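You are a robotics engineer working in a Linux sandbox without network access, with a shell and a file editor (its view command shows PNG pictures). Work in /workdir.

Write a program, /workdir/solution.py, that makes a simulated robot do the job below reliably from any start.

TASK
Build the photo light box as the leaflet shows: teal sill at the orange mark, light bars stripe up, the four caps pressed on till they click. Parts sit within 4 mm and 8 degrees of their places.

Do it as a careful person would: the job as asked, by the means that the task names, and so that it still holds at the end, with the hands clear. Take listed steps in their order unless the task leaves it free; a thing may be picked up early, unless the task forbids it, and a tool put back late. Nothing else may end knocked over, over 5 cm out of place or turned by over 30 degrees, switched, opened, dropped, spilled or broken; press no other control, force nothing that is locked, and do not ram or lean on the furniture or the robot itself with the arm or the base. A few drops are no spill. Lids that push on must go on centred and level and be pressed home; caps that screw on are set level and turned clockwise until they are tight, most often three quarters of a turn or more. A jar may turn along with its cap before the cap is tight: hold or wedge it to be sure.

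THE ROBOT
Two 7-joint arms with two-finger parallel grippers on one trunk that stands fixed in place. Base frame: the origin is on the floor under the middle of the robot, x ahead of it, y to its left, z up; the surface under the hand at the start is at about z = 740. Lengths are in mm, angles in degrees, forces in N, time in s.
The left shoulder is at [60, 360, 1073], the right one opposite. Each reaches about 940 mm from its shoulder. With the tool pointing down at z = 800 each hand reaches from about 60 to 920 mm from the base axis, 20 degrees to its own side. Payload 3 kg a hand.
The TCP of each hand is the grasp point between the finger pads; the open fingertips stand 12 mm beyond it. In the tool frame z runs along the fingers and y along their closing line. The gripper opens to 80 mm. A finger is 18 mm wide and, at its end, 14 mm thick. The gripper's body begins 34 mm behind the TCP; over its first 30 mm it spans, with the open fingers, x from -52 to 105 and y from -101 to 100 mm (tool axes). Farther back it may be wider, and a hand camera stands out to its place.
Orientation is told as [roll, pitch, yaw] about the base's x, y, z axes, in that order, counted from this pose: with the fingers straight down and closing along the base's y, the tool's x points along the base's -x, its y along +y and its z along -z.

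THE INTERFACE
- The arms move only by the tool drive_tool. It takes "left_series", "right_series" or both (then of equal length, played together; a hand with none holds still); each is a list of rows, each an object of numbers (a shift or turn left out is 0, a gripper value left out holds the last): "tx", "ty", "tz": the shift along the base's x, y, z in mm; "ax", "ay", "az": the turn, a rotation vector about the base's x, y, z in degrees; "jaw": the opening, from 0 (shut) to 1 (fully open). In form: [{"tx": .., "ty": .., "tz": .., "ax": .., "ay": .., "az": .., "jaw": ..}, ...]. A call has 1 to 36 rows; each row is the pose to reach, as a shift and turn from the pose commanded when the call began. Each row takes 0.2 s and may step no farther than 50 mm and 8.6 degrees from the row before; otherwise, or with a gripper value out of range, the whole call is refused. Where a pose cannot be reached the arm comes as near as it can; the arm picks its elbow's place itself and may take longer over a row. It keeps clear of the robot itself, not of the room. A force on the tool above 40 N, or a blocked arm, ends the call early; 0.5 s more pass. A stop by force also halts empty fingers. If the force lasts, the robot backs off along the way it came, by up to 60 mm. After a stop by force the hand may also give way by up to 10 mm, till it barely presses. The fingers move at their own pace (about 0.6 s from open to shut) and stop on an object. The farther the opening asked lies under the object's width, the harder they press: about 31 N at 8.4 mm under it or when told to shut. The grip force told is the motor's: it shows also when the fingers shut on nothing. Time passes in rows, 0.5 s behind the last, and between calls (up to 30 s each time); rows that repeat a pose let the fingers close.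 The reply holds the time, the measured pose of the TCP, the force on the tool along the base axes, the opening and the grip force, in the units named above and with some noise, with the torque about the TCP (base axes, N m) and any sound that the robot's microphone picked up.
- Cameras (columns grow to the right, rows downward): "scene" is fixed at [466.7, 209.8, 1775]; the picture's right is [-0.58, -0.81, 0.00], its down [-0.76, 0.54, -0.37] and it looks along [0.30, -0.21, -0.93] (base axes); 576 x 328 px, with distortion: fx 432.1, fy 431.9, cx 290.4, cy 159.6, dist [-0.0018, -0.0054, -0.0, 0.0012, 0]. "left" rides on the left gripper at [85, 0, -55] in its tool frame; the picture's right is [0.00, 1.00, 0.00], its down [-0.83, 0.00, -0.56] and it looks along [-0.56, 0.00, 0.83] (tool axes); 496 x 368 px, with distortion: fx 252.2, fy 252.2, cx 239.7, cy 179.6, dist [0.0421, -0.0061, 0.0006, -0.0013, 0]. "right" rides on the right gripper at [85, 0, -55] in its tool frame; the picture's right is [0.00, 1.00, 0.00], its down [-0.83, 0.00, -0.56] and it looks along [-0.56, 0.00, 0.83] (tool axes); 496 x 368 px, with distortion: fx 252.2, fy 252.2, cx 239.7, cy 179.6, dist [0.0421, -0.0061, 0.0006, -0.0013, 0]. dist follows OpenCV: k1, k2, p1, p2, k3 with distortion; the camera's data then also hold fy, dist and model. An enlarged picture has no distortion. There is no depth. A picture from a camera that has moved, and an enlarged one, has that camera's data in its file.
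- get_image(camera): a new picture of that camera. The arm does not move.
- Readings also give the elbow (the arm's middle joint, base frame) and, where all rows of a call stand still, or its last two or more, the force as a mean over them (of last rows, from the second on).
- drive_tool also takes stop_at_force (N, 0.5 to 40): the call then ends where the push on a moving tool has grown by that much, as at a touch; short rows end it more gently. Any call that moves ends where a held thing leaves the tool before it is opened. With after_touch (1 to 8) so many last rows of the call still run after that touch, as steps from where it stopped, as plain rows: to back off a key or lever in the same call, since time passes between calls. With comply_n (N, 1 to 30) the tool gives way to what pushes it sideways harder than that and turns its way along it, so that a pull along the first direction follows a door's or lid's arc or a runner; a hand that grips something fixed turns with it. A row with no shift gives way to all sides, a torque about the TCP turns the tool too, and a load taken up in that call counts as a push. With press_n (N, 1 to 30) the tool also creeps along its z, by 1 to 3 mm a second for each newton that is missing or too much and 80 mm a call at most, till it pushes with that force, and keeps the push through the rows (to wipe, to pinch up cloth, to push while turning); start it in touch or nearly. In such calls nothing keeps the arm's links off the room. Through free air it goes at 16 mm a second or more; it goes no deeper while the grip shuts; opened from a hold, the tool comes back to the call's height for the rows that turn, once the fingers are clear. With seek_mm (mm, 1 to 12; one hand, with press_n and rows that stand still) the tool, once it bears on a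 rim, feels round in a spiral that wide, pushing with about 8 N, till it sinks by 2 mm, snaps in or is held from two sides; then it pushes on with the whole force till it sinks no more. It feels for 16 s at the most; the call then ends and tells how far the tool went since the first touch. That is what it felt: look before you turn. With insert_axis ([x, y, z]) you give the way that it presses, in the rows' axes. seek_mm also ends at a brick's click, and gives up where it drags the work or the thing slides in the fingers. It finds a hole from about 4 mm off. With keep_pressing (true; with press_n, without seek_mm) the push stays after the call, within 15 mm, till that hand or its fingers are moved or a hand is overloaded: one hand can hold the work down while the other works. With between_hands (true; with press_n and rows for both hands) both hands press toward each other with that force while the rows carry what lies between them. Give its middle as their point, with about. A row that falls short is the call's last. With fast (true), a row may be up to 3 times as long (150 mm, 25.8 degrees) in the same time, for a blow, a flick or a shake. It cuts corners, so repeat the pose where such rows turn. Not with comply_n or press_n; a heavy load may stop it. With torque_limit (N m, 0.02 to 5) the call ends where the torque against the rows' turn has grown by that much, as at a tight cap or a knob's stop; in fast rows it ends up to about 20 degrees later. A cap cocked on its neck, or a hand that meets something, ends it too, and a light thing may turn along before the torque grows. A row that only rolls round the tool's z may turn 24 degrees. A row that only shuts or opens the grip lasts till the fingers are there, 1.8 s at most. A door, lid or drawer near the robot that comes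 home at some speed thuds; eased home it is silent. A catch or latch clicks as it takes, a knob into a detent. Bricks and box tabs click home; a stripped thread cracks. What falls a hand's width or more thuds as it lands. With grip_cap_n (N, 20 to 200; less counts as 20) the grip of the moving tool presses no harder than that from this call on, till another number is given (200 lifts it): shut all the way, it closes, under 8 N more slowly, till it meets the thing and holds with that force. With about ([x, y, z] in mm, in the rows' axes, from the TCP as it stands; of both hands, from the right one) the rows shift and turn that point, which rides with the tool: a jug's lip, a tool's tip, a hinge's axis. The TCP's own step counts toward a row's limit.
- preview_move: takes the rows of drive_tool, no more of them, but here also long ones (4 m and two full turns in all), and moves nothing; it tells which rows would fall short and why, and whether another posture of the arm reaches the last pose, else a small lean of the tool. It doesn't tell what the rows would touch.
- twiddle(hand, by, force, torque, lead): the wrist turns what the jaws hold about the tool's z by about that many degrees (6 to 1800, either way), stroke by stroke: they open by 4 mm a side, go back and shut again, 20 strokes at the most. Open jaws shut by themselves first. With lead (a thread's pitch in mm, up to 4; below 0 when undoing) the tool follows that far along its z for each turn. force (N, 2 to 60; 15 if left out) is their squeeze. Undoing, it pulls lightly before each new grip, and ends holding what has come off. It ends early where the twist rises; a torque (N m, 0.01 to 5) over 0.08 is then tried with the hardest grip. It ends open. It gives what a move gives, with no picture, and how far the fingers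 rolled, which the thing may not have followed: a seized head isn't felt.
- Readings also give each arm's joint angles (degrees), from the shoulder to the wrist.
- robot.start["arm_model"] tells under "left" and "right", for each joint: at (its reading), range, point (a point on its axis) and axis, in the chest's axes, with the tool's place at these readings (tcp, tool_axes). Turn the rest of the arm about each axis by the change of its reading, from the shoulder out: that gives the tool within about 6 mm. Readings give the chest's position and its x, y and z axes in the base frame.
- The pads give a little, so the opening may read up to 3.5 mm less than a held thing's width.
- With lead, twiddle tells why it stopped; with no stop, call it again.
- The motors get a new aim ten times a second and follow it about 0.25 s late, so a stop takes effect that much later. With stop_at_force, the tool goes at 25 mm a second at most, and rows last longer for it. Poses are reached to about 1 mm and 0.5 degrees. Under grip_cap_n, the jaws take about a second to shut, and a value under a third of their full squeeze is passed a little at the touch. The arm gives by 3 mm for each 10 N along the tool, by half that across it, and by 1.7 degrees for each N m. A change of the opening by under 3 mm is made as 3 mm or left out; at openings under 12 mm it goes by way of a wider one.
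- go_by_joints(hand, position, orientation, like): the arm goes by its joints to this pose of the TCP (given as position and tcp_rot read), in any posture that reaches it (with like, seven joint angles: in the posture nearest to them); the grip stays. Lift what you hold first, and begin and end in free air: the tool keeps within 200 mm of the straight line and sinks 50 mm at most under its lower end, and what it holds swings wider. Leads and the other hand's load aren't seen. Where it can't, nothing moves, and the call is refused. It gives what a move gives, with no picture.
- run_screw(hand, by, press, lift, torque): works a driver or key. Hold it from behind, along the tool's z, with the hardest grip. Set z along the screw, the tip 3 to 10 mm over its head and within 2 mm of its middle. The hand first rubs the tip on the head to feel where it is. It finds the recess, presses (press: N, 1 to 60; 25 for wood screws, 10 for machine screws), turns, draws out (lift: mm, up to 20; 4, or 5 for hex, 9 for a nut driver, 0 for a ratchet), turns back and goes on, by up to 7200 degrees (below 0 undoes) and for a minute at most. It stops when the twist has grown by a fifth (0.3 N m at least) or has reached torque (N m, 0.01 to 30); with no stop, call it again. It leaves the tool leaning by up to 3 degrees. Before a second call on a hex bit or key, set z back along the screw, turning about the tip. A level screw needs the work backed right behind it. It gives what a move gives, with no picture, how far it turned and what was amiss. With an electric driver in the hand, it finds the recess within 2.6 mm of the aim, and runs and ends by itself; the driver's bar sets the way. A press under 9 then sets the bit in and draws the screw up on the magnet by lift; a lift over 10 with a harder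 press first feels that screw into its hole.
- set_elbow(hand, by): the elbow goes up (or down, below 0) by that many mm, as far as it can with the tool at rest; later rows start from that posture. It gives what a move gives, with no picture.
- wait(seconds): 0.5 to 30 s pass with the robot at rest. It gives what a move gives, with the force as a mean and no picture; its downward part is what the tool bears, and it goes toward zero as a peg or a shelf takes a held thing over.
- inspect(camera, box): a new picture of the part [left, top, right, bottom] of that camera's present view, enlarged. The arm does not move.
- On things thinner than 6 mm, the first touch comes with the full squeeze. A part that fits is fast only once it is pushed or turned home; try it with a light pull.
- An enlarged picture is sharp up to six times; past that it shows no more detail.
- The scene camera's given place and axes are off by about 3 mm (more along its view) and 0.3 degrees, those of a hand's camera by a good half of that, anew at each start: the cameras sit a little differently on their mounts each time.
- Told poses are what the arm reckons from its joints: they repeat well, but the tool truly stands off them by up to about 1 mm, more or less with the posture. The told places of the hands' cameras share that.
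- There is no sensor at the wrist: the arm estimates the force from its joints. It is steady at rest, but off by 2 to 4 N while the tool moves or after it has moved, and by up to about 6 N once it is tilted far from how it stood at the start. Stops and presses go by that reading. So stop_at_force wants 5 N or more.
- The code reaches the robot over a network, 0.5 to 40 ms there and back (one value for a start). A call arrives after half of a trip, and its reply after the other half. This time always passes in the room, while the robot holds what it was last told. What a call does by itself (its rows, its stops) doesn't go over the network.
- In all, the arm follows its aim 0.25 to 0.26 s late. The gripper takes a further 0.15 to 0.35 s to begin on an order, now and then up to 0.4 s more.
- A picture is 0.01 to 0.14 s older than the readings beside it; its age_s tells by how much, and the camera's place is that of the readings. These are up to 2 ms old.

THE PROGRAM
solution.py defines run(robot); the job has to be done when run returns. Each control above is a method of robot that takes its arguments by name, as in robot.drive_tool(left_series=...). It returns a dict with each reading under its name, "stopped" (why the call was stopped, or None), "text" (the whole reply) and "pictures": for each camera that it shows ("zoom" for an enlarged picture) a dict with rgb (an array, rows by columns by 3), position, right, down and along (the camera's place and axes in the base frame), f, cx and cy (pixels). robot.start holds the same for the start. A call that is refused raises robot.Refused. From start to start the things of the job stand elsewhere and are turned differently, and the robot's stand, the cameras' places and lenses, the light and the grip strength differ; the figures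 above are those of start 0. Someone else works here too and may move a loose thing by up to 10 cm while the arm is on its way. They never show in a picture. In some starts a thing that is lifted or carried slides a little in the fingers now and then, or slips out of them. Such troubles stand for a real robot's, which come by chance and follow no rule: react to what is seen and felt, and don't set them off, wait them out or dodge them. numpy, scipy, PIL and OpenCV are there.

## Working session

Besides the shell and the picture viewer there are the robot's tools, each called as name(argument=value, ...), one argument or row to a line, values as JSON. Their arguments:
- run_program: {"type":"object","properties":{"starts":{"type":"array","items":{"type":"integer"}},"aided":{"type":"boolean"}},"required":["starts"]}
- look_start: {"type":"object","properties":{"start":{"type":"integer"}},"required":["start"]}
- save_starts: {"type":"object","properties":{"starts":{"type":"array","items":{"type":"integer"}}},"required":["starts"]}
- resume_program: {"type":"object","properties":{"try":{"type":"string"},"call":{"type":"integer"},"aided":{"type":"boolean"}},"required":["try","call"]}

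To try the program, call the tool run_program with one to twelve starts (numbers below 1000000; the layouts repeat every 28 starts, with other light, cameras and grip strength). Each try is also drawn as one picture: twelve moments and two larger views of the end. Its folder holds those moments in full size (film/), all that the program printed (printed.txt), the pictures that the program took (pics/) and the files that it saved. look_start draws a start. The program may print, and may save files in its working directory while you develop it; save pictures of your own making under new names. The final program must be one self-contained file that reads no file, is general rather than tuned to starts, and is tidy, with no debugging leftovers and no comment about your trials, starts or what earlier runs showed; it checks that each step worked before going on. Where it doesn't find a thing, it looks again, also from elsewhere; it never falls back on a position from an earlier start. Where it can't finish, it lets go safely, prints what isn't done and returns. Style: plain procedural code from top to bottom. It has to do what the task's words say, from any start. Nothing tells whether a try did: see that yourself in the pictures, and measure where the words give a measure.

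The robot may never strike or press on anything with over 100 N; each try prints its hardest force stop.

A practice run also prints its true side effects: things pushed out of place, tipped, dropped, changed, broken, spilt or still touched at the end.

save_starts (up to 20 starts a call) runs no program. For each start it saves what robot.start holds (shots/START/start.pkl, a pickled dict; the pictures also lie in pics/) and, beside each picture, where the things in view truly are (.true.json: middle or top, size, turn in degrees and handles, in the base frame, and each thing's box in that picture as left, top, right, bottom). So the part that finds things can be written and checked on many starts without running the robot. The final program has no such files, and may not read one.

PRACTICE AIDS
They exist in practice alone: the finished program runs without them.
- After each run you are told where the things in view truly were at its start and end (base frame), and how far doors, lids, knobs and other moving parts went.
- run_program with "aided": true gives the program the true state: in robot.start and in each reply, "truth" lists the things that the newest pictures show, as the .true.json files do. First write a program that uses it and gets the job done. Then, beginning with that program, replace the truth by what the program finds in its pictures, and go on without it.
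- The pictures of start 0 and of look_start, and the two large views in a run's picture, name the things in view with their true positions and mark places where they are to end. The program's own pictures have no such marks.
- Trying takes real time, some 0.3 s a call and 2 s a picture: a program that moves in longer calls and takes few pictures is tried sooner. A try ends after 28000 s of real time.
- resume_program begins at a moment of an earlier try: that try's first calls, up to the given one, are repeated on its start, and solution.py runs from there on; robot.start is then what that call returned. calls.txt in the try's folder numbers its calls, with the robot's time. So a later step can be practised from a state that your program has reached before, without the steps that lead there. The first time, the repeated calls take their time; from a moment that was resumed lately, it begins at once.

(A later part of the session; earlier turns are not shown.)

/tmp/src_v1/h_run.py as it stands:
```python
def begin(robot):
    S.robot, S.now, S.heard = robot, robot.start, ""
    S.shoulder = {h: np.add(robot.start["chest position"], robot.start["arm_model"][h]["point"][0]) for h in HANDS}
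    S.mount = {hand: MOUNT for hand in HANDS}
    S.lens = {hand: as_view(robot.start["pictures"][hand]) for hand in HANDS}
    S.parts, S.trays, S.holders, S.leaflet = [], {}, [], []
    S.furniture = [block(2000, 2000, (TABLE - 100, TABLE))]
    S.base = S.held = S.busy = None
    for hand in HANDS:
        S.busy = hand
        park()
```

```bash
cd /workdir && cat src/g_build.py
```

```text
# ---------------------------------------------------------------- measuring a part from close by

def landmarks(part):
    """A few points on the part that a picture of it should show."""
    if part.kind == "post" and part.place is not None:
        return put(part.at, corners([block(9, 9, (SHOULDER - 15, SHOULDER)), block(4, 4, (POST_LENGTH,) * 2)]))
    return put(part.at, corners(KINDS[part.kind].solids))


def look(hand, part, margin=8):
    return picture(hand, [part], landmarks(part), margin)


def measure(part, views, spread, search):
    """The part's pose from pictures of it, and the share of its edges that agree."""
    pivot = pose((0 if part.kind in SLABS else KINDS[part.kind].grip_height) * UP)
    return fit(views, KINDS[part.kind].outline, part.at, spread, search, pivot)


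def near_tip(part):
    """The tip of the held part that is nearest to the hand's camera."""
    return max(KINDS[part.kind].tips, key=lambda tip: put(part.in_hand, tip)[0])


def upper_corner(part):
    return near_tip(part) + 2 * KINDS[part.kind].solids[0][1][2] * UP


def measure_in_hand(hand, swings=(0,)):
    """Finds how the held part sits between the pads: as before, or slid down and swung by about these angles."""
    part, kind, post = S.held, KINDS[S.held.kind], S.held.kind == "post"
    guesses = [raised(tool(hand) @ pose(PAD * UP, (0, swing, 0)) @ pose(-PAD * UP) @ part.in_hand, -slide)
               for slide in ((1, 6, 12) if post else (2, 8)) for swing in swings]
    views = [picture(hand, [part], np.vstack([corners(moved(T, kind.solids)) for T in guesses]), 9)]
    if part.kind in SLABS:
        views.append(picture(hand, [part], put(guesses[0], [near_tip(part), upper_corner(part)]), 8))
    elif post:
        views.append(picture(hand, [part], np.array(guesses)[:, :3, 3], 22))
    elif part.kind == "roof":
        views.append(picture(hand, [part], corners(moved(guesses[0], kind.solids[1:])), 9))
    views = [dict(view, faint=post) for view in views]
    T, pivot = views[0]["tool"], inv(part.in_hand) @ pose(PAD * UP)
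    pivot = pose(pivot[:3, 3], (0, 0, yaw_of(pivot)))
    spin = 1.5 if part.kind == "roof" else 0.3
    snug = (0.9, 0.3, 0.6, 0.4, 0.4, spin) if part.kind in SLABS else (0.3, 0.3, 0.3, 0.4, 0.4, spin)
    wide = (1, 0.4, 6, 0.4, 0.4 if part.kind in SLABS else 5, spin)
    at, support = fit(views, kind.outline, T @ part.in_hand, snug, snug, pivot)
    slid, better = max((fit(views, kind.outline, guess, wide, wide, pivot) for guess in guesses), key=lambda f: f[1])
    if max(support, better) < 0.45 and len(swings) < 4:
        measure_in_hand(hand, range(-40, 41, 10))
    elif max(support, better) > 0.3:
        part.in_hand = inv(T) @ (slid if better > support + (0.04 if post else 0.1) else at)


def follow_slide(hand, slides=(0,)):
    """Finds by which of these amounts the held plate has slid down, and tells whether it still hangs level.

    Its foot is hard to see over the box, so this goes by its upper corner or, where that does not show, its upper edge.
    """
    part, corner = S.held, upper_corner(S.held)
    poses = [raised(tool(hand) @ part.in_hand, -slide) for slide in slides]
    view = picture(hand, [part], np.array([put(T, corner) for T in poses]), 7)
    end = fixed([line(corner - (0, 1.2, 0), corner + (0, 1.2, 0), 20)])
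    seen = np.minimum([fit([view], end, T, (0.4, 0.3, 0.4, 0, 0, 0))[1] for T in poses], 0.6)
    if seen.max() > 0.45:
        part.in_hand = inv(tool(hand)) @ poses[seen.argmax()]
        return True
    top = fixed([rectangle(69.45, 1.5, corner[2], (100, 20), 0.4)])
    view = picture(hand, [part], put(poses[0], [corner * (0.72, 1, 1)]), 11)
    at, support = fit([view], top, poses[0], (0.2, 0.3, 0.2, 0, 10, 0), (0, 0.5, 0, 0, 20, 0),
                      pose(put(inv(part.in_hand), PAD * UP)))
    return support > 0.4 and abs(turn_of(inv(poses[0]) @ at)[1]) < 6


def squared_up(in_hand, name):
    """How a part that stands so between the open pads will sit once they have shut on it."""
    pads, across = pose(PAD * UP), in_hand[1, :3]
    is_round = KINDS[name].turns == 24 or name == "roof"
    flat_side = unit(across * ((1, 1, 0) if is_round else np.abs(across) == np.abs(across).max()))
    turn = np.degrees(np.cross(in_hand[:3, :3] @ flat_side, (0, 1, 0)))
    in_hand = pads @ pose(turn=turn) @ inv(pads) @ in_hand
    return pose((0, -(in_hand @ KINDS[name].solids[0][0])[1, 3], 0)) @ in_hand


# ---------------------------------------------------------------- taking a part and letting go of it

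def close_in(hand, goal, out=UP):
    """Brings the open fingers round what they are to take; tells whether they got there."""
    follow(hand, [raised(goal, 45, out), raised(goal, 20, out)], 20)
    align(hand, raised(goal, 20, out), [PAD * UP], 0.6)
    stopped = shift(hand, goal[:3, 3] - tool(hand)[:3, 3], 4, stop_at_force=10)
    return not stopped or norm((goal - tool(hand))[:3, 3]) < 2.5


def reach_for(hand, part, reach, out, width):
    """Looks at the part from close by, twice, and brings the fingers round it."""
    if S.busy == hand and twisted(hand):
        park(hand)
    set_opening(hand, width)
    stand = raised(part.at @ reach, 60, out)
    travel(hand, viewpoint(hand, stand, landmarks(part), [part], part.at if part.kind in SLABS else None))
    first = look(hand, part, 10)
    at, support = measure(part, [first], part.spread, part.spread)
    if support < 0.45:
        raise missing(part)
    part.at = at
    if not close_in(hand, at @ reach, out):
        raise missing(part)
    second, spread = look(hand, part), np.r_[1.5, 1.5, 1.5, part.spread[3:] / 6]
    if measure(part, [second], spread, spread)[1] < 0.3:
        raise missing(part)
    part.at = part.origin = measure(part, [first, second], spread, spread)[0]


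def take(hand, part):
    """Shuts the fingers on the part between them and lifts it a little."""
    set_opening(hand, 0)
    part.in_hand = squared_up(inv(tool(hand)) @ part.at, part.kind)
    S.held = part
    gripped = holding(hand) and opening(hand) <= thickness(part, part.in_hand) + 6
    if not gripped or shift(hand, 30 * UP, 4, stop_at_force=25):
        let_go(hand)
        raise missing(part)


def fetch(plan):
    hand, part = plan.hand, plan.part
    part.at = part.at @ plan.pick_turn
    out = way_out(part.at @ plan.way.pads)
    reach_for(hand, part, grip_of(plan.way, plan.skew), out, open_width(part.kind, plan.skew))
    take(hand, part)
    measure_in_hand(hand)


def let_go(hand):
    part, S.held = S.held, None
    part.at = tool(hand) @ part.in_hand
    set_opening(hand, max(open_width(part.kind), opening(hand) + 8))


def lower(hand, depth, force):
    """Goes straight down by that much, slowly at both ends; tells whether something stopped it."""
    start = tool(hand)
    slow = np.arange(1, min(depth, 9), 1.0)
    end = np.arange(depth, max(depth - 7, slow.max(initial=0)), -1.0)[::-1]
    depths = np.r_[slow, np.arange(slow.max(initial=0) + 4, end.min(initial=depth), 4.0), end]
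    return drive(hand, [raised(start, -d) for d in depths], stop_at_force=force)


def set_down(hand, at):
    """Sets the held part down at that pose, away from the box, and lets go of it."""
    part = S.held
    travel(hand, raised(at, 35) @ inv(part.in_hand))
    lower(hand, 38, 6)
    let_go(hand)
    part.origin, part.lost = at, True
    shift(hand, 70 * UP, 10)


def drag(plan):
    """Draws a part along under a fingertip."""
    hand, part = plan.hand, plan.part
    set_opening(hand, plan.opening)
    travel(hand, raised(plan.tool, 50))
    follow(hand, [raised(plan.tool, 12)], 15)
    part.lost = True
    if lower(hand, 22, 6):
        low = raised(tool(hand), -5)
        drive(hand, [low] * 2 + between(low, pose(plan.by) @ low, 6))
        part.at = part.origin = pose(plan.by) @ part.at
    shift(hand, 60 * UP, 10)


def grip_afresh(plan):
    """Stands the held plate on a tray, lets it settle between the fingers and takes it as planned."""
    hand, part, reach = plan.hand, plan.part, grip_of(plan.way)
    spot, cost = free_spot(hand, part, [reach, inv(part.in_hand)], room=30)
    if not np.isfinite(cost):
        return
    travel(hand, raised(spot, 45) @ inv(part.in_hand))
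    lower(hand, 50, 6)
    part.at, S.held = spot, None
    for _ in range(3):
        spot = part.at
        set_opening(hand, 11)
        follow(hand, [spot @ reach], 8)
        align(hand, spot @ reach, [PAD * UP], 1)
        set_opening(hand, 0)
        at, support = measure(part, [look(hand, part, 25)], (12, 1, 1, 0.5, 0.2, 0.5), (25, 1.5, 1, 0, 0, 0))
        part.at = spot @ pose(((inv(spot) @ at)[0, 3] * (support > 0.45), 0, 0))
        if norm((part.at - spot)[:3, 3]) < 3:
            break
    take(hand, part)
    measure_in_hand(hand)


# ---------------------------------------------------------------- getting a fallen plate or beam back

def meeting(giver, held, taken):
    """Where to hold a part for the other hand, so that both tools lean alike toward each other; and what it costs."""
    at, a, b = np.eye(4), held[:3, 2], taken[:3, 2]
    at[:3, :3] = Rotation.align_vectors([unit(np.array([0.3, 0, -1])), (0, -SIDE[giver], 0)],
                                        [unit(a + b), unit(a - b)])[0].as_matrix()
    middle = np.r_[np.clip(S.base.at[0, 3], 450, 660), np.clip(S.held.origin[1, 3], -120, 120), TABLE + 310]
    at[:3, 3] = middle - put(at, (held + taken)[:3, 3] / 2)
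    hand = PALM + finger_solids(50)
    gap = gaps(*arm_boxes(giver, (at @ held)[None], hand), moved(at @ taken, hand))[0]
    cost = strain(giver, (at @ held)[None], (0,))[0] + strain(other_hand(giver), (at @ taken)[None], (0,))[0]
    return at, cost - a @ b + (30 - gap) / 5 if gap > 8 else np.inf


def withdraw(hand):
    set_opening(hand, 45)
    shift(hand, -70 * tool(hand)[:3, 2], 12)
    park(hand)


def hand_over(grip):
    """Passes the held part to the other hand, which takes it with that grip."""
    giver, taker, part = S.busy, other_hand(S.busy), S.held
    held, width = inv(part.in_hand), thickness(part, inv(grip)) + 24
    travel(giver, meeting(giver, held, grip)[0] @ held)
    part.at = tool(giver) @ part.in_hand
    set_opening(taker, width)
    go_to(taker, max((part.at @ grip @ pose((0, 45 * s, -80)) for s in SIGNS), key=lambda T: T[2, 3] - T[0, 3]))
    rest()
    spread = (4, 1, 5, 1 if part.kind in SLABS else 8, 6, 1)
    at, support = fit([look(taker, part, 20)], KINDS[part.kind].outline, part.at, spread, spread, held @ pose(PAD * UP))
    part.at = at if support > 0.45 else part.at
    follow(taker, [part.at @ grip @ pose(-45 * UP)], 20)
    if not drive(taker, between(tool(taker), part.at @ grip, 5, True), stop_at_force=14):
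        set_opening(taker, 0)
    if opening(taker) > width - 12 or not holding(taker, inv(grip)):
        raise Trouble(f"the {taker} hand did not get hold of the {part.kind}")
    part.in_hand, S.busy = squared_up(inv(tool(taker)) @ part.at, part.kind), taker
    withdraw(giver)


def same_poses(name):
    """The turns of a plate or a beam that leave it as it was."""
    middle = KINDS[name].solids[0][0]
    turns = [(0, 0, 0), (0, 0, 180)] + [(180, 0, 0), (0, 180, 0)] * (name != "bar")
    return [middle @ pose(turn=turn) @ inv(middle) for turn in turns]


def turn_upright(hand):
    """Has the other hand hold the part by an end or a corner and roll it, and takes it back by its upper side."""
    part, half = S.held, KINDS[S.held.kind].solids[0][1]
    ends = [grip_of(SimpleNamespace(pads=frame @ pose((s * (length - 16), 0, height - 10 - 6 * abs(s))), lean=45 * s))
            for frame, (length, width, height) in sides_of(part.kind) if width == half.min() and height == half.max()
            for s in (SIGNS if length > 20 else (0,))]
    upper = grip_of(SimpleNamespace(pads=pose(KINDS[part.kind].grip_height * UP), lean=0))
    options = list(product(ends, [turn @ upper for turn in same_poses(part.kind)]))
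    costs = [meeting(hand, inv(part.in_hand), end)[1] + meeting(other_hand(hand), end, grip)[1]
             for end, grip in options]
    if not np.isfinite(min(costs)):
        raise Trouble(f"the hands cannot turn the {part.kind} over")
    for grip in options[np.argmin(costs)]:
        hand_over(grip)


def salvage(plan):
    """Takes a plate or a beam as it lies and gets it upright between the fingers."""
    hand, part, way = plan.hand, plan.part, plan.way
    reach_for(hand, part, grip_of(way), way_out(part.at @ way.pads), way.opening)
    if way.rise > 2:
        set_opening(hand, 0)
        shift(hand, way.rise * UP, 2, stop_at_force=25)
        pads = way.edge @ pose((PAD_TIP - way.depth - 2) * UP)
        part.at = tool(hand) @ inv(grip_of(SimpleNamespace(pads=pads, lean=way.lean)))
    take(hand, part)
    if not way.upright:
        turn_upright(hand)
    part.in_hand = max((part.in_hand @ turn for turn in same_poses(part.kind)), key=lambda T: np.trace(T @ DOWN))
    part.at = tool(hand) @ part.in_hand
    if part.kind in SLABS:
        S.plan = plan.then
        grip_afresh(S.plan)
    else:
        plan.spot = free_spot(hand, part, [inv(part.in_hand)])[0]


# ---------------------------------------------------------------- the base

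def working_spot():
    """Where between the trays the hands reach the base well."""
    room = part_solids([S.base]) + [solid for name, tray in S.trays.items()
                                    for solid in moved(tray, [block(TRAYS[name]["x"], TRAYS[name]["y"], (-8, 20))])]
    shifts = put(S.bench, [(x, y, 0) for x in range(-200, 151, 5) for y in range(-100, 101, 5)]) - S.bench[:3, 3]
    cost = 0.02 * norm(shifts) ** 2
    for name, weight in (("rail", 2), ("bar", 1)):
        away = S.base.at[:3, 3] + shifts - S.shoulder[nearest_hand(tray_middle(name))]
        cost += weight * np.maximum(norm(away[:, :2]) - 690, 0) ** 2
    for by in shifts[np.argsort(cost)]:
        at, way = pose(by) @ S.base.at, np.array([[pose(t * by + 16 * UP) @ S.base.at] for t in (0.3, 0.6, 1)])
        along = put(inv(S.bench) @ at, corners([block(95, 95, 0)]))[:, 0]
        if not by.any() or (gaps(way, np.array([[95.0, 95, 16]]), room).min() > 12
                            and along.min() > S.front - 20 and along.max() < S.back + 15):
            return at
    return S.base.at


def measure_base(hand, turn=3):
    """Measures the base anew; gives its pose as this hand sees it from where it stands."""
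    at, support = measure(S.base, [look(hand, S.base)], (2, 2, 1.5, 0.3, 0.3, 0.5), (6, 6, 2, 0, 0, turn))
    if support < 0.4:
        raise missing(S.base)
    S.base.at = flat(at[:3, 3], yaw_of(at))
    return at


def draw_base_near():
    """Slides the bare base by its peg to where both hands can work on it."""
    way = (working_spot() - S.base.at)[:3, 3]
    if norm(way) < 15:
        return
    hand = nearest_hand(S.base.at[:3, 3])
    ways = ways_to_hold(hand, "base")
    facing = spun(heading(hand, S.base.at[:3, 3]) - yaw_of(S.base.at))
    tools = np.array([facing @ grip_of(way) for way in ways])
    cost = strain(hand, S.base.at @ tools, (0, 60)) + crowding(hand, S.base, S.base.at @ tools, (0,))
    if not np.isfinite(cost.min()):
        return
    reach = tools[(cost + [way.cost for way in ways]).argmin()]
    set_opening(hand, 26)
    travel(hand, raised(S.base.at @ reach, 90))
    measure_base(hand)
    if not close_in(hand, S.base.at @ reach):
        raise missing(S.base)
    set_opening(hand, 0)
    if opening(hand) < 5:
        raise missing(S.base)
    shift(hand, 3 * UP, 2)
    start = tool(hand)[:3, 3]
    for _ in range(4):
        if not shift(hand, start + way - tool(hand)[:3, 3], 2.5, stop_at_force=16):
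            break
    S.base.at = pose((tool(hand)[:3, 3] - start) * (1, 1, 0)) @ S.base.at
    set_opening(hand, 26)
    shift(hand, 120 * UP, 25)
    rest()
    measure_base(hand, turn=10)


# ---------------------------------------------------------------- putting a part in its place

NUDGES = [(0, 0, 0), (0, 0, 0), (0.8, 0.6, 0), (-0.8, -0.6, 0), (0.8, -0.6, 0), (-0.8, 0.6, 0)]


def measure_placed(hand, parts, near):
    """Measures parts of the box anew, from two sides."""
    points, views = np.vstack([landmarks(part) for part in parts]), []
    for shun in (False, True):
        travel(hand, viewpoint(hand, near, points, parts, shun=tool(hand) if shun else None))
        rest()
        views.append([look(hand, part) for part in parts])
    for part, both in zip(parts, zip(*views)):
        at, support = measure(part, both, (2, 2, 1.5, 0.5, 0.5, 1), (4, 4, 2, 0, 0, 1.5 * (part.kind in BEAMS)))
        if support < 0.3:
            raise missing(S.base)
        part.at = at


def measure_opening(hand):
    """Looks at the rails and bars between which the roof is to go."""
    over = drawn_in(hand, flat(S.base.at[:3, 3], heading(hand, S.base.at[:3, 3])) @ pose((-30, 0, 290)) @ DOWN)
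    travel(hand, over)
    set_opening(hand, 80)
    measure_placed(hand, placed(*BEAMS), over)


def find_place(hand, name, place, hover):
    """Looks at what the part is to meet and gives its place in the room."""
    if name == "roof":
        beams = placed(*BEAMS)
        errors = [inv(S.base.at @ beam.place) @ beam.at for beam in beams]
        off = sum(error[1, 3] * beam.at[:3, 1] for error, beam in zip(errors, beams)) / 2
        return pose(off * (1, 1, 0)) @ S.base.at @ spun(np.mean([yaw_of(e) for e in errors])) @ place
    if name in ("plinth", "post"):
        rim = put(S.base.at @ pose(place[:3, 3] * (1, 1, 0)), SOCKET_EDGES[:, :3] - (PITCH, PITCH, 0))
        rim = rim if name == "post" else put(S.base.at, all_round(SOCKET_EDGES)[::4, :3])
        travel(hand, viewpoint(hand, hover, rim, [S.base]))
        rest()
        base = measure_base(hand)
        if name == "plinth":
            return S.base.at @ place
        guess = base @ pose((place[0, 3] - PITCH, place[1, 3] - PITCH, 0))
        at, support = fit([picture(hand, [S.base], rim, 12)], fixed([SOCKET_EDGES]), guess, (1.5, 1.5, 0, 0, 0, 0),
                          (2, 2, 0, 0, 0, 0))
        mouth = put(at if support > 0.6 else guess, (PITCH, PITCH, DECK))
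        return flat(mouth - SOCKET_DEPTH * UP, yaw_of(base @ place))
    posts = [min(placed("post"), key=lambda post: norm(post.place[:2, 3] - tip[:2]))
             for tip in put(place, KINDS[name].tips)]
    measure_placed(hand, posts, hover)
    seen = np.array([put(post.at, SHOULDER * UP) for post in posts])
    meant = np.array([put(S.base.at @ post.place, SHOULDER * UP) for post in posts])
    a, b = meant - meant.mean(0), seen - seen.mean(0)
    turn = np.degrees(np.arctan2(np.cross(a, b)[:, 2].sum(), dot(a[:, :2], b[:, :2]).sum()))
    return flat(seen.mean(0), turn) @ pose(-meant.mean(0)) @ S.base.at @ place


def heights_over(hand, target):
    """How high the held part's tips still are over their places."""
    return put(inv(target) @ tool(hand) @ S.held.in_hand, KINDS[S.held.kind].tips)[:, 2]


def press_cap(hand, target):
    """Pushes on till the cap is heard to snap, or bears a firm push at its full depth."""
    before = S.now[hand + "_force"][2]
    for _ in range(14):
        if any("snap" in sound or "click" in sound for sound in S.heard):
            return True
        if S.now[hand + "_force"][2] - min(before, 0) > 28 or drive(hand, [raised(tool(hand), -1.5)] * 2):
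            break
    return heights_over(hand, target).mean() < 0.3


def insert(plan, target):
    """Lowers the held part from over its place into it; tells whether it went all the way."""
    hand, part, name = plan.hand, plan.part, plan.part.kind
    if name in SLABS and not follow_slide(hand, np.arange(0, 18, 1.5)) and plan.tries < 3:
        return False
    tips = put(part.in_hand, KINDS[name].tips)
    if name in SLABS:
        align(hand, raised(target, ENTRY[name] + 32) @ inv(part.in_hand), tips, 0.5)
        if lower(hand, 28, 7):
            return False
    align(hand, raised(target, ENTRY[name] + 4) @ inv(part.in_hand), tips, 0.3)
    if name in SLABS:
        lower(hand, 19, 8)
        if plan.tries < 4 and not follow_slide(hand):
            return False
    S.heard = []
    for force in (8, 13):
        lower(hand, heights_over(hand, target).mean() + (0 if plan.fall else 3) - plan.fall, force)
        if not plan.fall + 2.5 < heights_over(hand, target).mean() < ENTRY[name] - (1 if name == "cap" else 3):
            break
    if name == "cap":
        if heights_over(hand, target).mean() > 4.5:
            act("drive_tool", **{hand + "_series": [{}] * 2}, press_n=12, seek_mm=3, insert_axis=[0, 0, -1])
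        return heights_over(hand, target).mean() < 4.5 and press_cap(hand, target)
    may_fall = 15 if name in SLABS else dict(post=18, roof=2.5).get(name, 4)
    return heights_over(hand, target).mean() < plan.fall + may_fall


def in_place(hand, part):
    """Whether a part that was let go is seen where it belongs, from here or from farther off."""
    for again in (False, True):
        if again:
            travel(hand, viewpoint(hand, raised(tool(hand), 30), landmarks(part), [part],
                                   part.at if part.kind in SLABS else None))
        rest()
        at, support = measure(part, [look(hand, part)], (2, 2, 2, 1, 1, 1), (2, 2, 4, 1, 1, 1))
        off = norm(put(at, KINDS[part.kind].tips) - put(part.at, KINDS[part.kind].tips)).max()
        if support > (0.42 if part.kind in SLABS else 0.55) and off < 4 + 3 * again:
            return True
    return False


def seat(plan):
    hand, part, name = plan.hand, plan.part, plan.part.kind
    nudge, before = NUDGES[plan.tries % len(NUDGES)], part.in_hand
    plan.tries += 1
    target = find_place(hand, name, plan.place, raised(S.base.at @ plan.place, hover_height(name)) @ inv(before))
    aim = target @ pose(nudge)
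    aside = (-0.3, 0.3)[plan.tries % 2] * (S.base.at - aim)[:3, 3] * (1, 1, 0) * (name == "post")
    travel(hand, drawn_in(hand, pose(aside) @ raised(aim, hover_height(name)) @ inv(before)))
    if name not in SLABS:
        measure_in_hand(hand, (0, -8, 8) if plan.tries > 1 else (0,))
    if norm(turn_of(inv(before) @ part.in_hand)) > 12:
        raise Trouble(f"the {name} has swung in the fingers")
    if not insert(plan, aim):
        shift(hand, (hover_height(name) - heights_over(hand, target).mean()) * UP, 8)
        if name in SLABS:
            grip_afresh(plan)
        raise Trouble(f"the {name} did not go in")
    let_go(hand)
    part.at, part.place = target, plan.place
    shift(hand, 70 * UP, 15)
    if not in_place(hand, part):
        part.place = None
        raise missing(part)
```

```bash
cd /workdir && cat src/d_arm.py src/h_run.py
```

```text
# ---------------------------------------------------------------- the arms

HANDS = ("left", "right")
SIDE = dict(left=1, right=-1)
DOWN = pose(turn=(0, 180, 0))           # the tool pointing down, its camera on the -x side
PAD = 3.2                               # the middle of the pads lies so far beyond the TCP
PAD_TIP = 8.8                           # and the fingertips so far beyond that
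STRETCH_LIMIT = 712.0                   # from shoulder to wrist
TWIST_LIMIT = 158.0                     # the last joint, from the middle of its range
PALM = [block(23, 103, (-34, -60)), block(32, 103, (-60, -104)), block((-53, -30), 16, (-44, -84)),
        (pose((94, 0, -67), (0, -34, 0)), np.array([13.0, 14, 13]), False),
        (pose((56, 0, -84), (0, -22, 0)), np.array([32.0, 7, 6]), False),
        block(45, 45, (-104, -255)), block(28, 92, (-104, -160))]

S = SimpleNamespace()                   # what is known of the robot and the things in this run


class Trouble(Exception):
    """A step did not work out."""


class Stuck(Trouble):
    """A part lies where no hand can take it."""


def act(name, **arguments):
    try:
        reply = getattr(S.robot, name)(**arguments)
    except S.robot.Refused as refusal:
        raise Trouble(f"{name} was refused: {refusal}") from None
    if "left_position" in reply:
        S.now = reply
    S.heard += [text for text in reply["text"].splitlines() if text.startswith("heard")]
    return reply


def tool(hand):
    T = pose(S.now[hand + "_position"])
    T[:3, :3] = Rotation.from_euler("xyz", S.now[hand + "_tcp_rot"], degrees=True).as_matrix()
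    return T @ DOWN


def opening(hand):
    return S.now[hand + "_grip_width"]


def other_hand(hand):
    return HANDS[hand == "left"]


def thickness(part, in_hand):
    """How thick the part is between the pads."""
    half = KINDS[part.kind].solids[0][1]
    return 2 * half[np.abs(in_hand[1, :3]).argmax()] if part.kind in SLABS + BEAMS else KINDS[part.kind].width


def holding(hand, in_hand=None):
    return opening(hand) > max(thickness(S.held, S.held.in_hand if in_hand is None else in_hand) - 4, 1)


def finger_solids(width):
    return [solid for s in SIGNS for solid in (
        block(9.5, (s * (width / 2 - 1), s * (width / 2 + 14.5)), (-6, 12)),
        block(11, (s * (width / 2 + 5), s * (width / 2 + 21)), (-6, -16)),
        block(11, (s * (width / 2 + 8), s * (width / 2 + 27)), (-16, -34)))]


def posture(hand, tools):
    """For tool poses, with the elbow up: the arm's stretch, the last joint's twist, the wrist and the forearm."""
    z = tools[:, :3, 2]
    hub = tools[:, :3, 3] - 207 * z - S.shoulder[hand]
    forearm = unit(hub)
    for _ in range(3):
        outward = unit(forearm - dot(forearm, z) * z)
        wrist = hub - 88 * outward
        span, way = norm(wrist), unit(wrist)
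        dip = np.arccos(np.clip((393 ** 2 + span ** 2 - 327 ** 2) / (786 * span), -1, 1))[:, None] + 0.21
        forearm = np.cos(dip) * way + np.sin(dip) * unit(way[:, 2:] * way - UP)
    x = tools[:, :3, 0]
    twist = np.degrees(np.arctan2(dot(np.cross(outward, x), z), -dot(outward, x)))[:, 0]
    return span, wrap(twist + 45 * SIDE[hand]), wrist + S.shoulder[hand], way


def arm_boxes(hand, tools, solids):
    """The boxes of the solids that ride on the tool, and of the wrist and forearm, at these tool poses.

    The straighter the wrist is, the farther it may swing out to either side.
    """
    _, _, wrist, way = posture(hand, tools)
    link = np.tile(np.eye(4), (len(tools), 1, 1))
    along = unit(way - 0.2 * UP)
    across = unit(np.cross(UP, along))
    link[:, :3] = np.stack([along, across, np.cross(along, across), wrist - 90 * along], -1)
    swing = across * np.clip(110 * (dot(way, tools[:, :3, 2]) - 0.3), 0, 50)
    links = np.stack([raised(link, s, swing) for s in SIGNS], 1)
    poses = np.concatenate([tools[:, None] @ np.array([s[0] for s in solids]), links], 1)
    return poses, np.array([s[1] for s in solids] + [(155, 75, 58)] * 2)


def part_solids(leave_out=()):
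    return [solid for part in S.parts if not (part.lost or any(part is other for other in (S.held, *leave_out)))
            for solid in moved(part.at, KINDS[part.kind].solids)]


def carried(hand):
    return moved(S.held.in_hand, KINDS[S.held.kind].solids) if S.held and hand == S.busy else []


def clearance(hand, tools, width, load=(), leave_out=()):
    """How far the arm and its load stay from everything else at each of these tool poses."""
    other = other_hand(hand)
    poses, halves = arm_boxes(other, (parking(other) if other == S.busy else tool(other))[None], PALM)
    room = S.furniture + part_solids(leave_out) + [(at, half + 15, False) for at, half in zip(poses[0], halves)]
    return gaps(*arm_boxes(hand, np.array(tools), PALM + finger_solids(width) + list(load)), room)


def in_reach(hand, tools, spare=0.0):
    span, twist, _, _ = posture(hand, np.array(tools))
    return (span < STRETCH_LIMIT - spare) & (np.abs(twist) < TWIST_LIMIT - spare)


def drawn_in(hand, T):
    """The pose, shifted toward the shoulder as far as it takes to be well in reach."""
    inward = pose(4 * unit((S.shoulder[hand] - T[:3, 3]) * (1, 1, 0)))
    while posture(hand, T[None])[0][0] > STRETCH_LIMIT - 8:
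        T = inward @ T
    return T


def coordinates(T):
    """Place, tilt and spin of a tool pose."""
    axis = np.cross(-UP, T[:3, 2])
    tilt = unit(axis) * np.degrees(np.arctan2(norm(axis), -T[2, 2]))
    return np.r_[T[:3, 3], tilt[:2], yaw_of(pose(turn=-tilt) @ T @ DOWN)]


def between(start, end, step, eased=False, laps=0):
    """Tool poses from start to end, at most step mm apart, spinning the short way round and so many laps more."""
    a, b = coordinates(start), coordinates(end)
    b[5] = a[5] + wrap(b[5] - a[5]) + 360 * laps
    rows = max(norm(b[:3] - a[:3]) / step, (norm(b[3:5] - a[3:5]) + abs(b[5] - a[5])) / min(8, step), 0.5)
    count = int(np.ceil(rows * 1.3 if eased else rows))
    t = np.arange(1, count + 1) / count
    t = np.r_[t - 0.045 * np.sin(2 * np.pi * t), 1] if eased else t
    return [pose(c[:3], (c[3], c[4], 0)) @ spun(c[5]) @ DOWN for c in a + t[:, None] * (b - a)]


def through(start, stops, step, eased=False, laps=0):
    """Tool poses from start by way of the stops; the laps are made before the last leg."""
    poses = [start]
    for index, stop in enumerate(stops):
        poses += between(poses[-1], stop, step, eased, laps * (index == max(len(stops) - 2, 0)))
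    return poses[1:]


def series(hand, start, poses):
    """The rows that take the hand from start through the poses; their turns run on past a half turn."""
    rows, last = [], np.zeros(3)
    for T in poses:
        turn = turn_of(T @ inv(start))
        last = turn - 360 * unit(turn) * (norm(turn - last) > 180)
        rows.append(dict(zip(("tx", "ty", "tz", "ax", "ay", "az"), np.r_[(T - start)[:3, 3], last].tolist())))
    return {hand + "_series": rows}


def drive(hand, poses, **options):
    """Takes the tool through the poses; tells why it stopped early, if it did."""
    start = tool(hand)
    for first in range(0, len(poses), 36):
        reply = act("drive_tool", **series(hand, start, poses[first:first + 36]), **options)
        if S.held and not holding(S.busy):
            raise Trouble(f"the {S.held.kind} slipped out of the fingers")
        if reply["stopped"]:
            return reply["stopped"]
        start = poses[first:first + 36][-1]
    return None


def shift(hand, by, step, **options):
    start = tool(hand)
    return drive(hand, between(start, pose(by) @ start, step), **options)


def rest():
    act("wait", seconds=0.5)


def set_opening(hand, width):
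    act("drive_tool", **{hand + "_series": [dict(jaw=float(np.clip(width / 80, 0, 1)))] * 2})


def follow(hand, stops, step, laps=0):
    """Moves through free air by way of these poses."""
    stopped = drive(hand, through(tool(hand), stops, step, True, laps))
    if stopped:
        raise Trouble(f"the {hand} arm was stopped: {stopped}")
    if norm(tool(hand)[:3, 3] - stops[-1][:3, 3]) > 12 or norm(turn_of(inv(stops[-1]) @ tool(hand))) > 4:
        raise Trouble(f"the {hand} arm fell short")


def detours(hand, start, goal):
    """The stops of ways to the goal: straight, over ever greater heights, and these again after a step aside."""
    yield [goal]
    for first in [[]] + [[pose(put(spun(way), (25, 0, 0))) @ start] for way in range(0, 360, 45)]:
        for height in np.arange(max(start[2, 3], goal[2, 3]), 1200, 30):
            yield first + [drawn_in(hand, raised(T, height - T[2, 3])) for T in (*(first or [start]), goal)] + [goal]


def route(hand, goal, laps):
    """The stops by way of which the hand gets to the goal with room to spare, if there are such."""
    start, width, load = tool(hand), opening(hand), carried(hand)
    ends = clearance(hand, [start, goal], width, load)
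    best, least = None, -12
    for stops in detours(hand, start, goal):
        if least >= (-3 if len(stops) == 4 else 0):
            break
        poses = np.array(through(start, stops, 12, False, laps))
        wanted = np.full(len(poses), 22.0)
        for end, gap in zip((start, goal), ends):
            aside = norm(poses[:, :2, 3] - end[:2, 3]) + 2 * norm(poses[:, :3, 0] - end[:3, 0]) * 50
            wanted = np.minimum(wanted, gap - 1.5 + 0.25 * aside)
        spare = (clearance(hand, poses, width, load) - wanted).min()
        spare = min(spare, STRETCH_LIMIT + 4 - posture(hand, poses)[0].max())
        if spare > least:
            best, least = stops, spare
    return best


def shortfall(hand, stops, laps):
    """In how many rows the arm would fall short on that way, as the robot tells."""
    poses = through(tool(hand), stops, 40, False, laps)
    rows = series(hand, tool(hand), poses[::-(len(poses) // 36 + 1)][::-1])
    return len(act("preview_move", **rows)["text"].partition("fall short: row")[2].partition("(")[0].split())


def laps_to(hand, goal):
    """The two ways round to the goal. First is the one that suits the last joint; with a straight wrist, the short."""
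    ends = np.array([tool(hand), goal])
    _, twist, _, way = posture(hand, ends)
    spins = np.degrees(np.arctan2(way[:, 1], way[:, 0])) + twist
    short = wrap(coordinates(goal)[5] - coordinates(ends[0])[5])
    laps = round((spins[1] - spins[0] - short) / 360) if dot(way, ends[:, :3, 2]).max() < 0.5 else 0
    return laps, 0 if laps else -np.sign(short)


def go_to(hand, goal, step=42):
    """Takes the tool to the goal by a free way, best by one that the arm can keep to throughout."""
    best, least = None, np.inf
    for laps in laps_to(hand, goal):
        stops = least and route(hand, goal, laps)
        short = shortfall(hand, stops, laps) if stops else np.inf
        if short < least:
            best, least = (stops, step, laps), short
    if not best:
        raise Trouble(f"the {hand} hand has no free way")
    follow(hand, *best)


def parking(hand):
    return flat(S.shoulder[hand], 15 * SIDE[hand]) @ pose((590, 0, 0)) @ DOWN


def twisted(hand):
    return abs(S.now[hand + "_joint angles"][2]) > 25


def park(hand):
    """Takes a hand out of the way, and sets its arm upright again."""
    go_to(hand, parking(hand))
    if twisted(hand):
        act("go_by_joints", hand=hand, position=[float(v) for v in parking(hand)[:3, 3]],
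            orientation=[0, 0, 15 * SIDE[hand]], like=[-15, 12, 0, 105, 0, 62, 0])
    if hand == S.busy:
        S.busy = None


def travel(hand, goal):
    if S.busy == other_hand(hand):
        park(S.busy)
    S.busy = hand
    go_to(hand, goal, 30 if S.held else 42)


def align(hand, goal, points, tolerance):
    """Creeps up on a tool pose till these points of the tool are level with their places to the tolerance."""
    for attempt in range(10):
        now = tool(hand)
        error = put(goal, points) - put(now, points)
        turn = turn_of(goal @ inv(now))
        level = norm(error[:, :2]).max() < tolerance * (1 + attempt / 8)
        if level and abs(error[:, 2].mean()) < 1 and norm(turn) < 0.7:
            return
        middle = put(now, points).mean(0)
        turn = turn * (1 if norm(turn) > 0.45 else UP * (len(points) > 1))
        step = pose(middle + error.mean(0), turn) @ pose(-middle) @ now
        if drive(hand, between(now, step, 10) + [step]):
            raise Trouble(f"the {hand} arm was stopped while lining up")


# ---------------------------------------------------------------- the job

def begin(robot):
    S.robot, S.now, S.heard, S.attempt = robot, robot.start, [], 0
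    S.shoulder = {h: np.add(robot.start["chest position"], robot.start["arm_model"][h]["point"][0]) for h in HANDS}
    S.hands, S.mount = HANDS, {hand: MOUNT for hand in HANDS}
    S.lens = {hand: as_view(robot.start["pictures"][hand]) for hand in HANDS}
    S.parts, S.trays, S.holders, S.leaflet = [], {}, [], []
    S.furniture = [block(2000, 2000, (TABLE - 100, TABLE))]
    S.base = S.held = S.busy = S.plan = None


def park_both():
    for hand in sorted(HANDS, key=lambda hand: hand != S.busy):
        S.busy = hand
        park(hand)


def back_off():
    """After a mishap: notes a part that is gone from the fingers, and lifts the hand clear."""
    hand = S.busy
    if hand is None:
        return
    act("wait", seconds=1.5)
    if S.held and not holding(hand):
        S.held.lost = True
        let_go(hand)
    elif not S.held and opening(hand) < 15:
        set_opening(hand, 26)
    if norm((tool(other_hand(hand)) - parking(other_hand(hand)))[:3, 3]) > 30:
        withdraw(other_hand(hand))
    if tool(hand)[2, 3] < TABLE + 280:
        shift(hand, (40 if S.held else 90) * UP, 8, stop_at_force=25)


def persist(step, *arguments):
    """Does a step; after a mishap it backs off, looks for the base if that has moved, and tries again."""
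    for S.attempt in range(12):
        try:
            if S.attempt:
                back_off()
            if S.base and S.base.lost:
                find_base_again()
            return step(*arguments)
        except Stuck:
            raise
        except Trouble as trouble:
            print(f"Trying again: {trouble}.")
            last = trouble
    raise last


def next_move(name, place):
    """Plans for the parts of a kind as they were last seen or, if no hand gets at them so, after another look."""
    for part in loose(name):
        if part.lost:
            find_again(part)
    if not placed(*KINDS):
        draw_base_near()
    try:
        return choose(loose(name), place)
    except Stuck:
        for part in loose(name):
            find_again(part)
        return choose(loose(name), place)


def install(name, place):
    """Fills one place with a part of that kind."""
    for _ in range(8):
        if not S.held:
            S.plan = next_move(name, place)
            if name == "roof":
                measure_opening(S.plan.hand)
            S.plan.action(S.plan)
        if S.held and S.plan.place is None:
            set_down(S.busy, S.plan.spot)
        elif S.held and (S.plan.tries < 4 or name in SLABS):
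            return seat(S.plan)
        elif S.held:
            set_down(S.busy, free_spot(S.busy, S.held, [inv(S.held.in_hand)])[0])
    raise Trouble(f"the {name} does not come to lie so that it can be put in")


def build():
    """Goes through the leaflet's steps. A part that others hem in waits till they are in, as long as it still fits."""
    waiting = []
    for name, places in STEPS:
        for late, place in waiting:
            if LATEST[late] == name:
                persist(install, late, place)
        for place in sorted(places, key=lambda place: -norm((S.base.at @ place)[:2, 3])):
            try:
                persist(install, name, place)
            except Stuck:
                if name not in LATEST:
                    raise
                waiting.append((name, place))


def retire():
    """Puts back what is still in the hand and takes the hands out of the way."""
    if S.held:
        set_down(S.busy, S.held.origin)
    park_both()


def run(robot):
    begin(robot)
    try:
        persist(park_both)
        persist(survey)
        for hand in S.hands:
            persist(calibrate, hand)
        for name in TRAYS:
            persist(take_stock, name)
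        build()
        print("The light box is built.")
    except Trouble as trouble:
        left = [name for name, places in STEPS if len(placed(name)) < len(places)]
        print(f"Stopped, as {trouble}. Not yet in place: {', '.join(left)}.")
    try:
        persist(retire)
    except Trouble as trouble:
        print(f"The hands could not be taken out of the way: {trouble}.")
```

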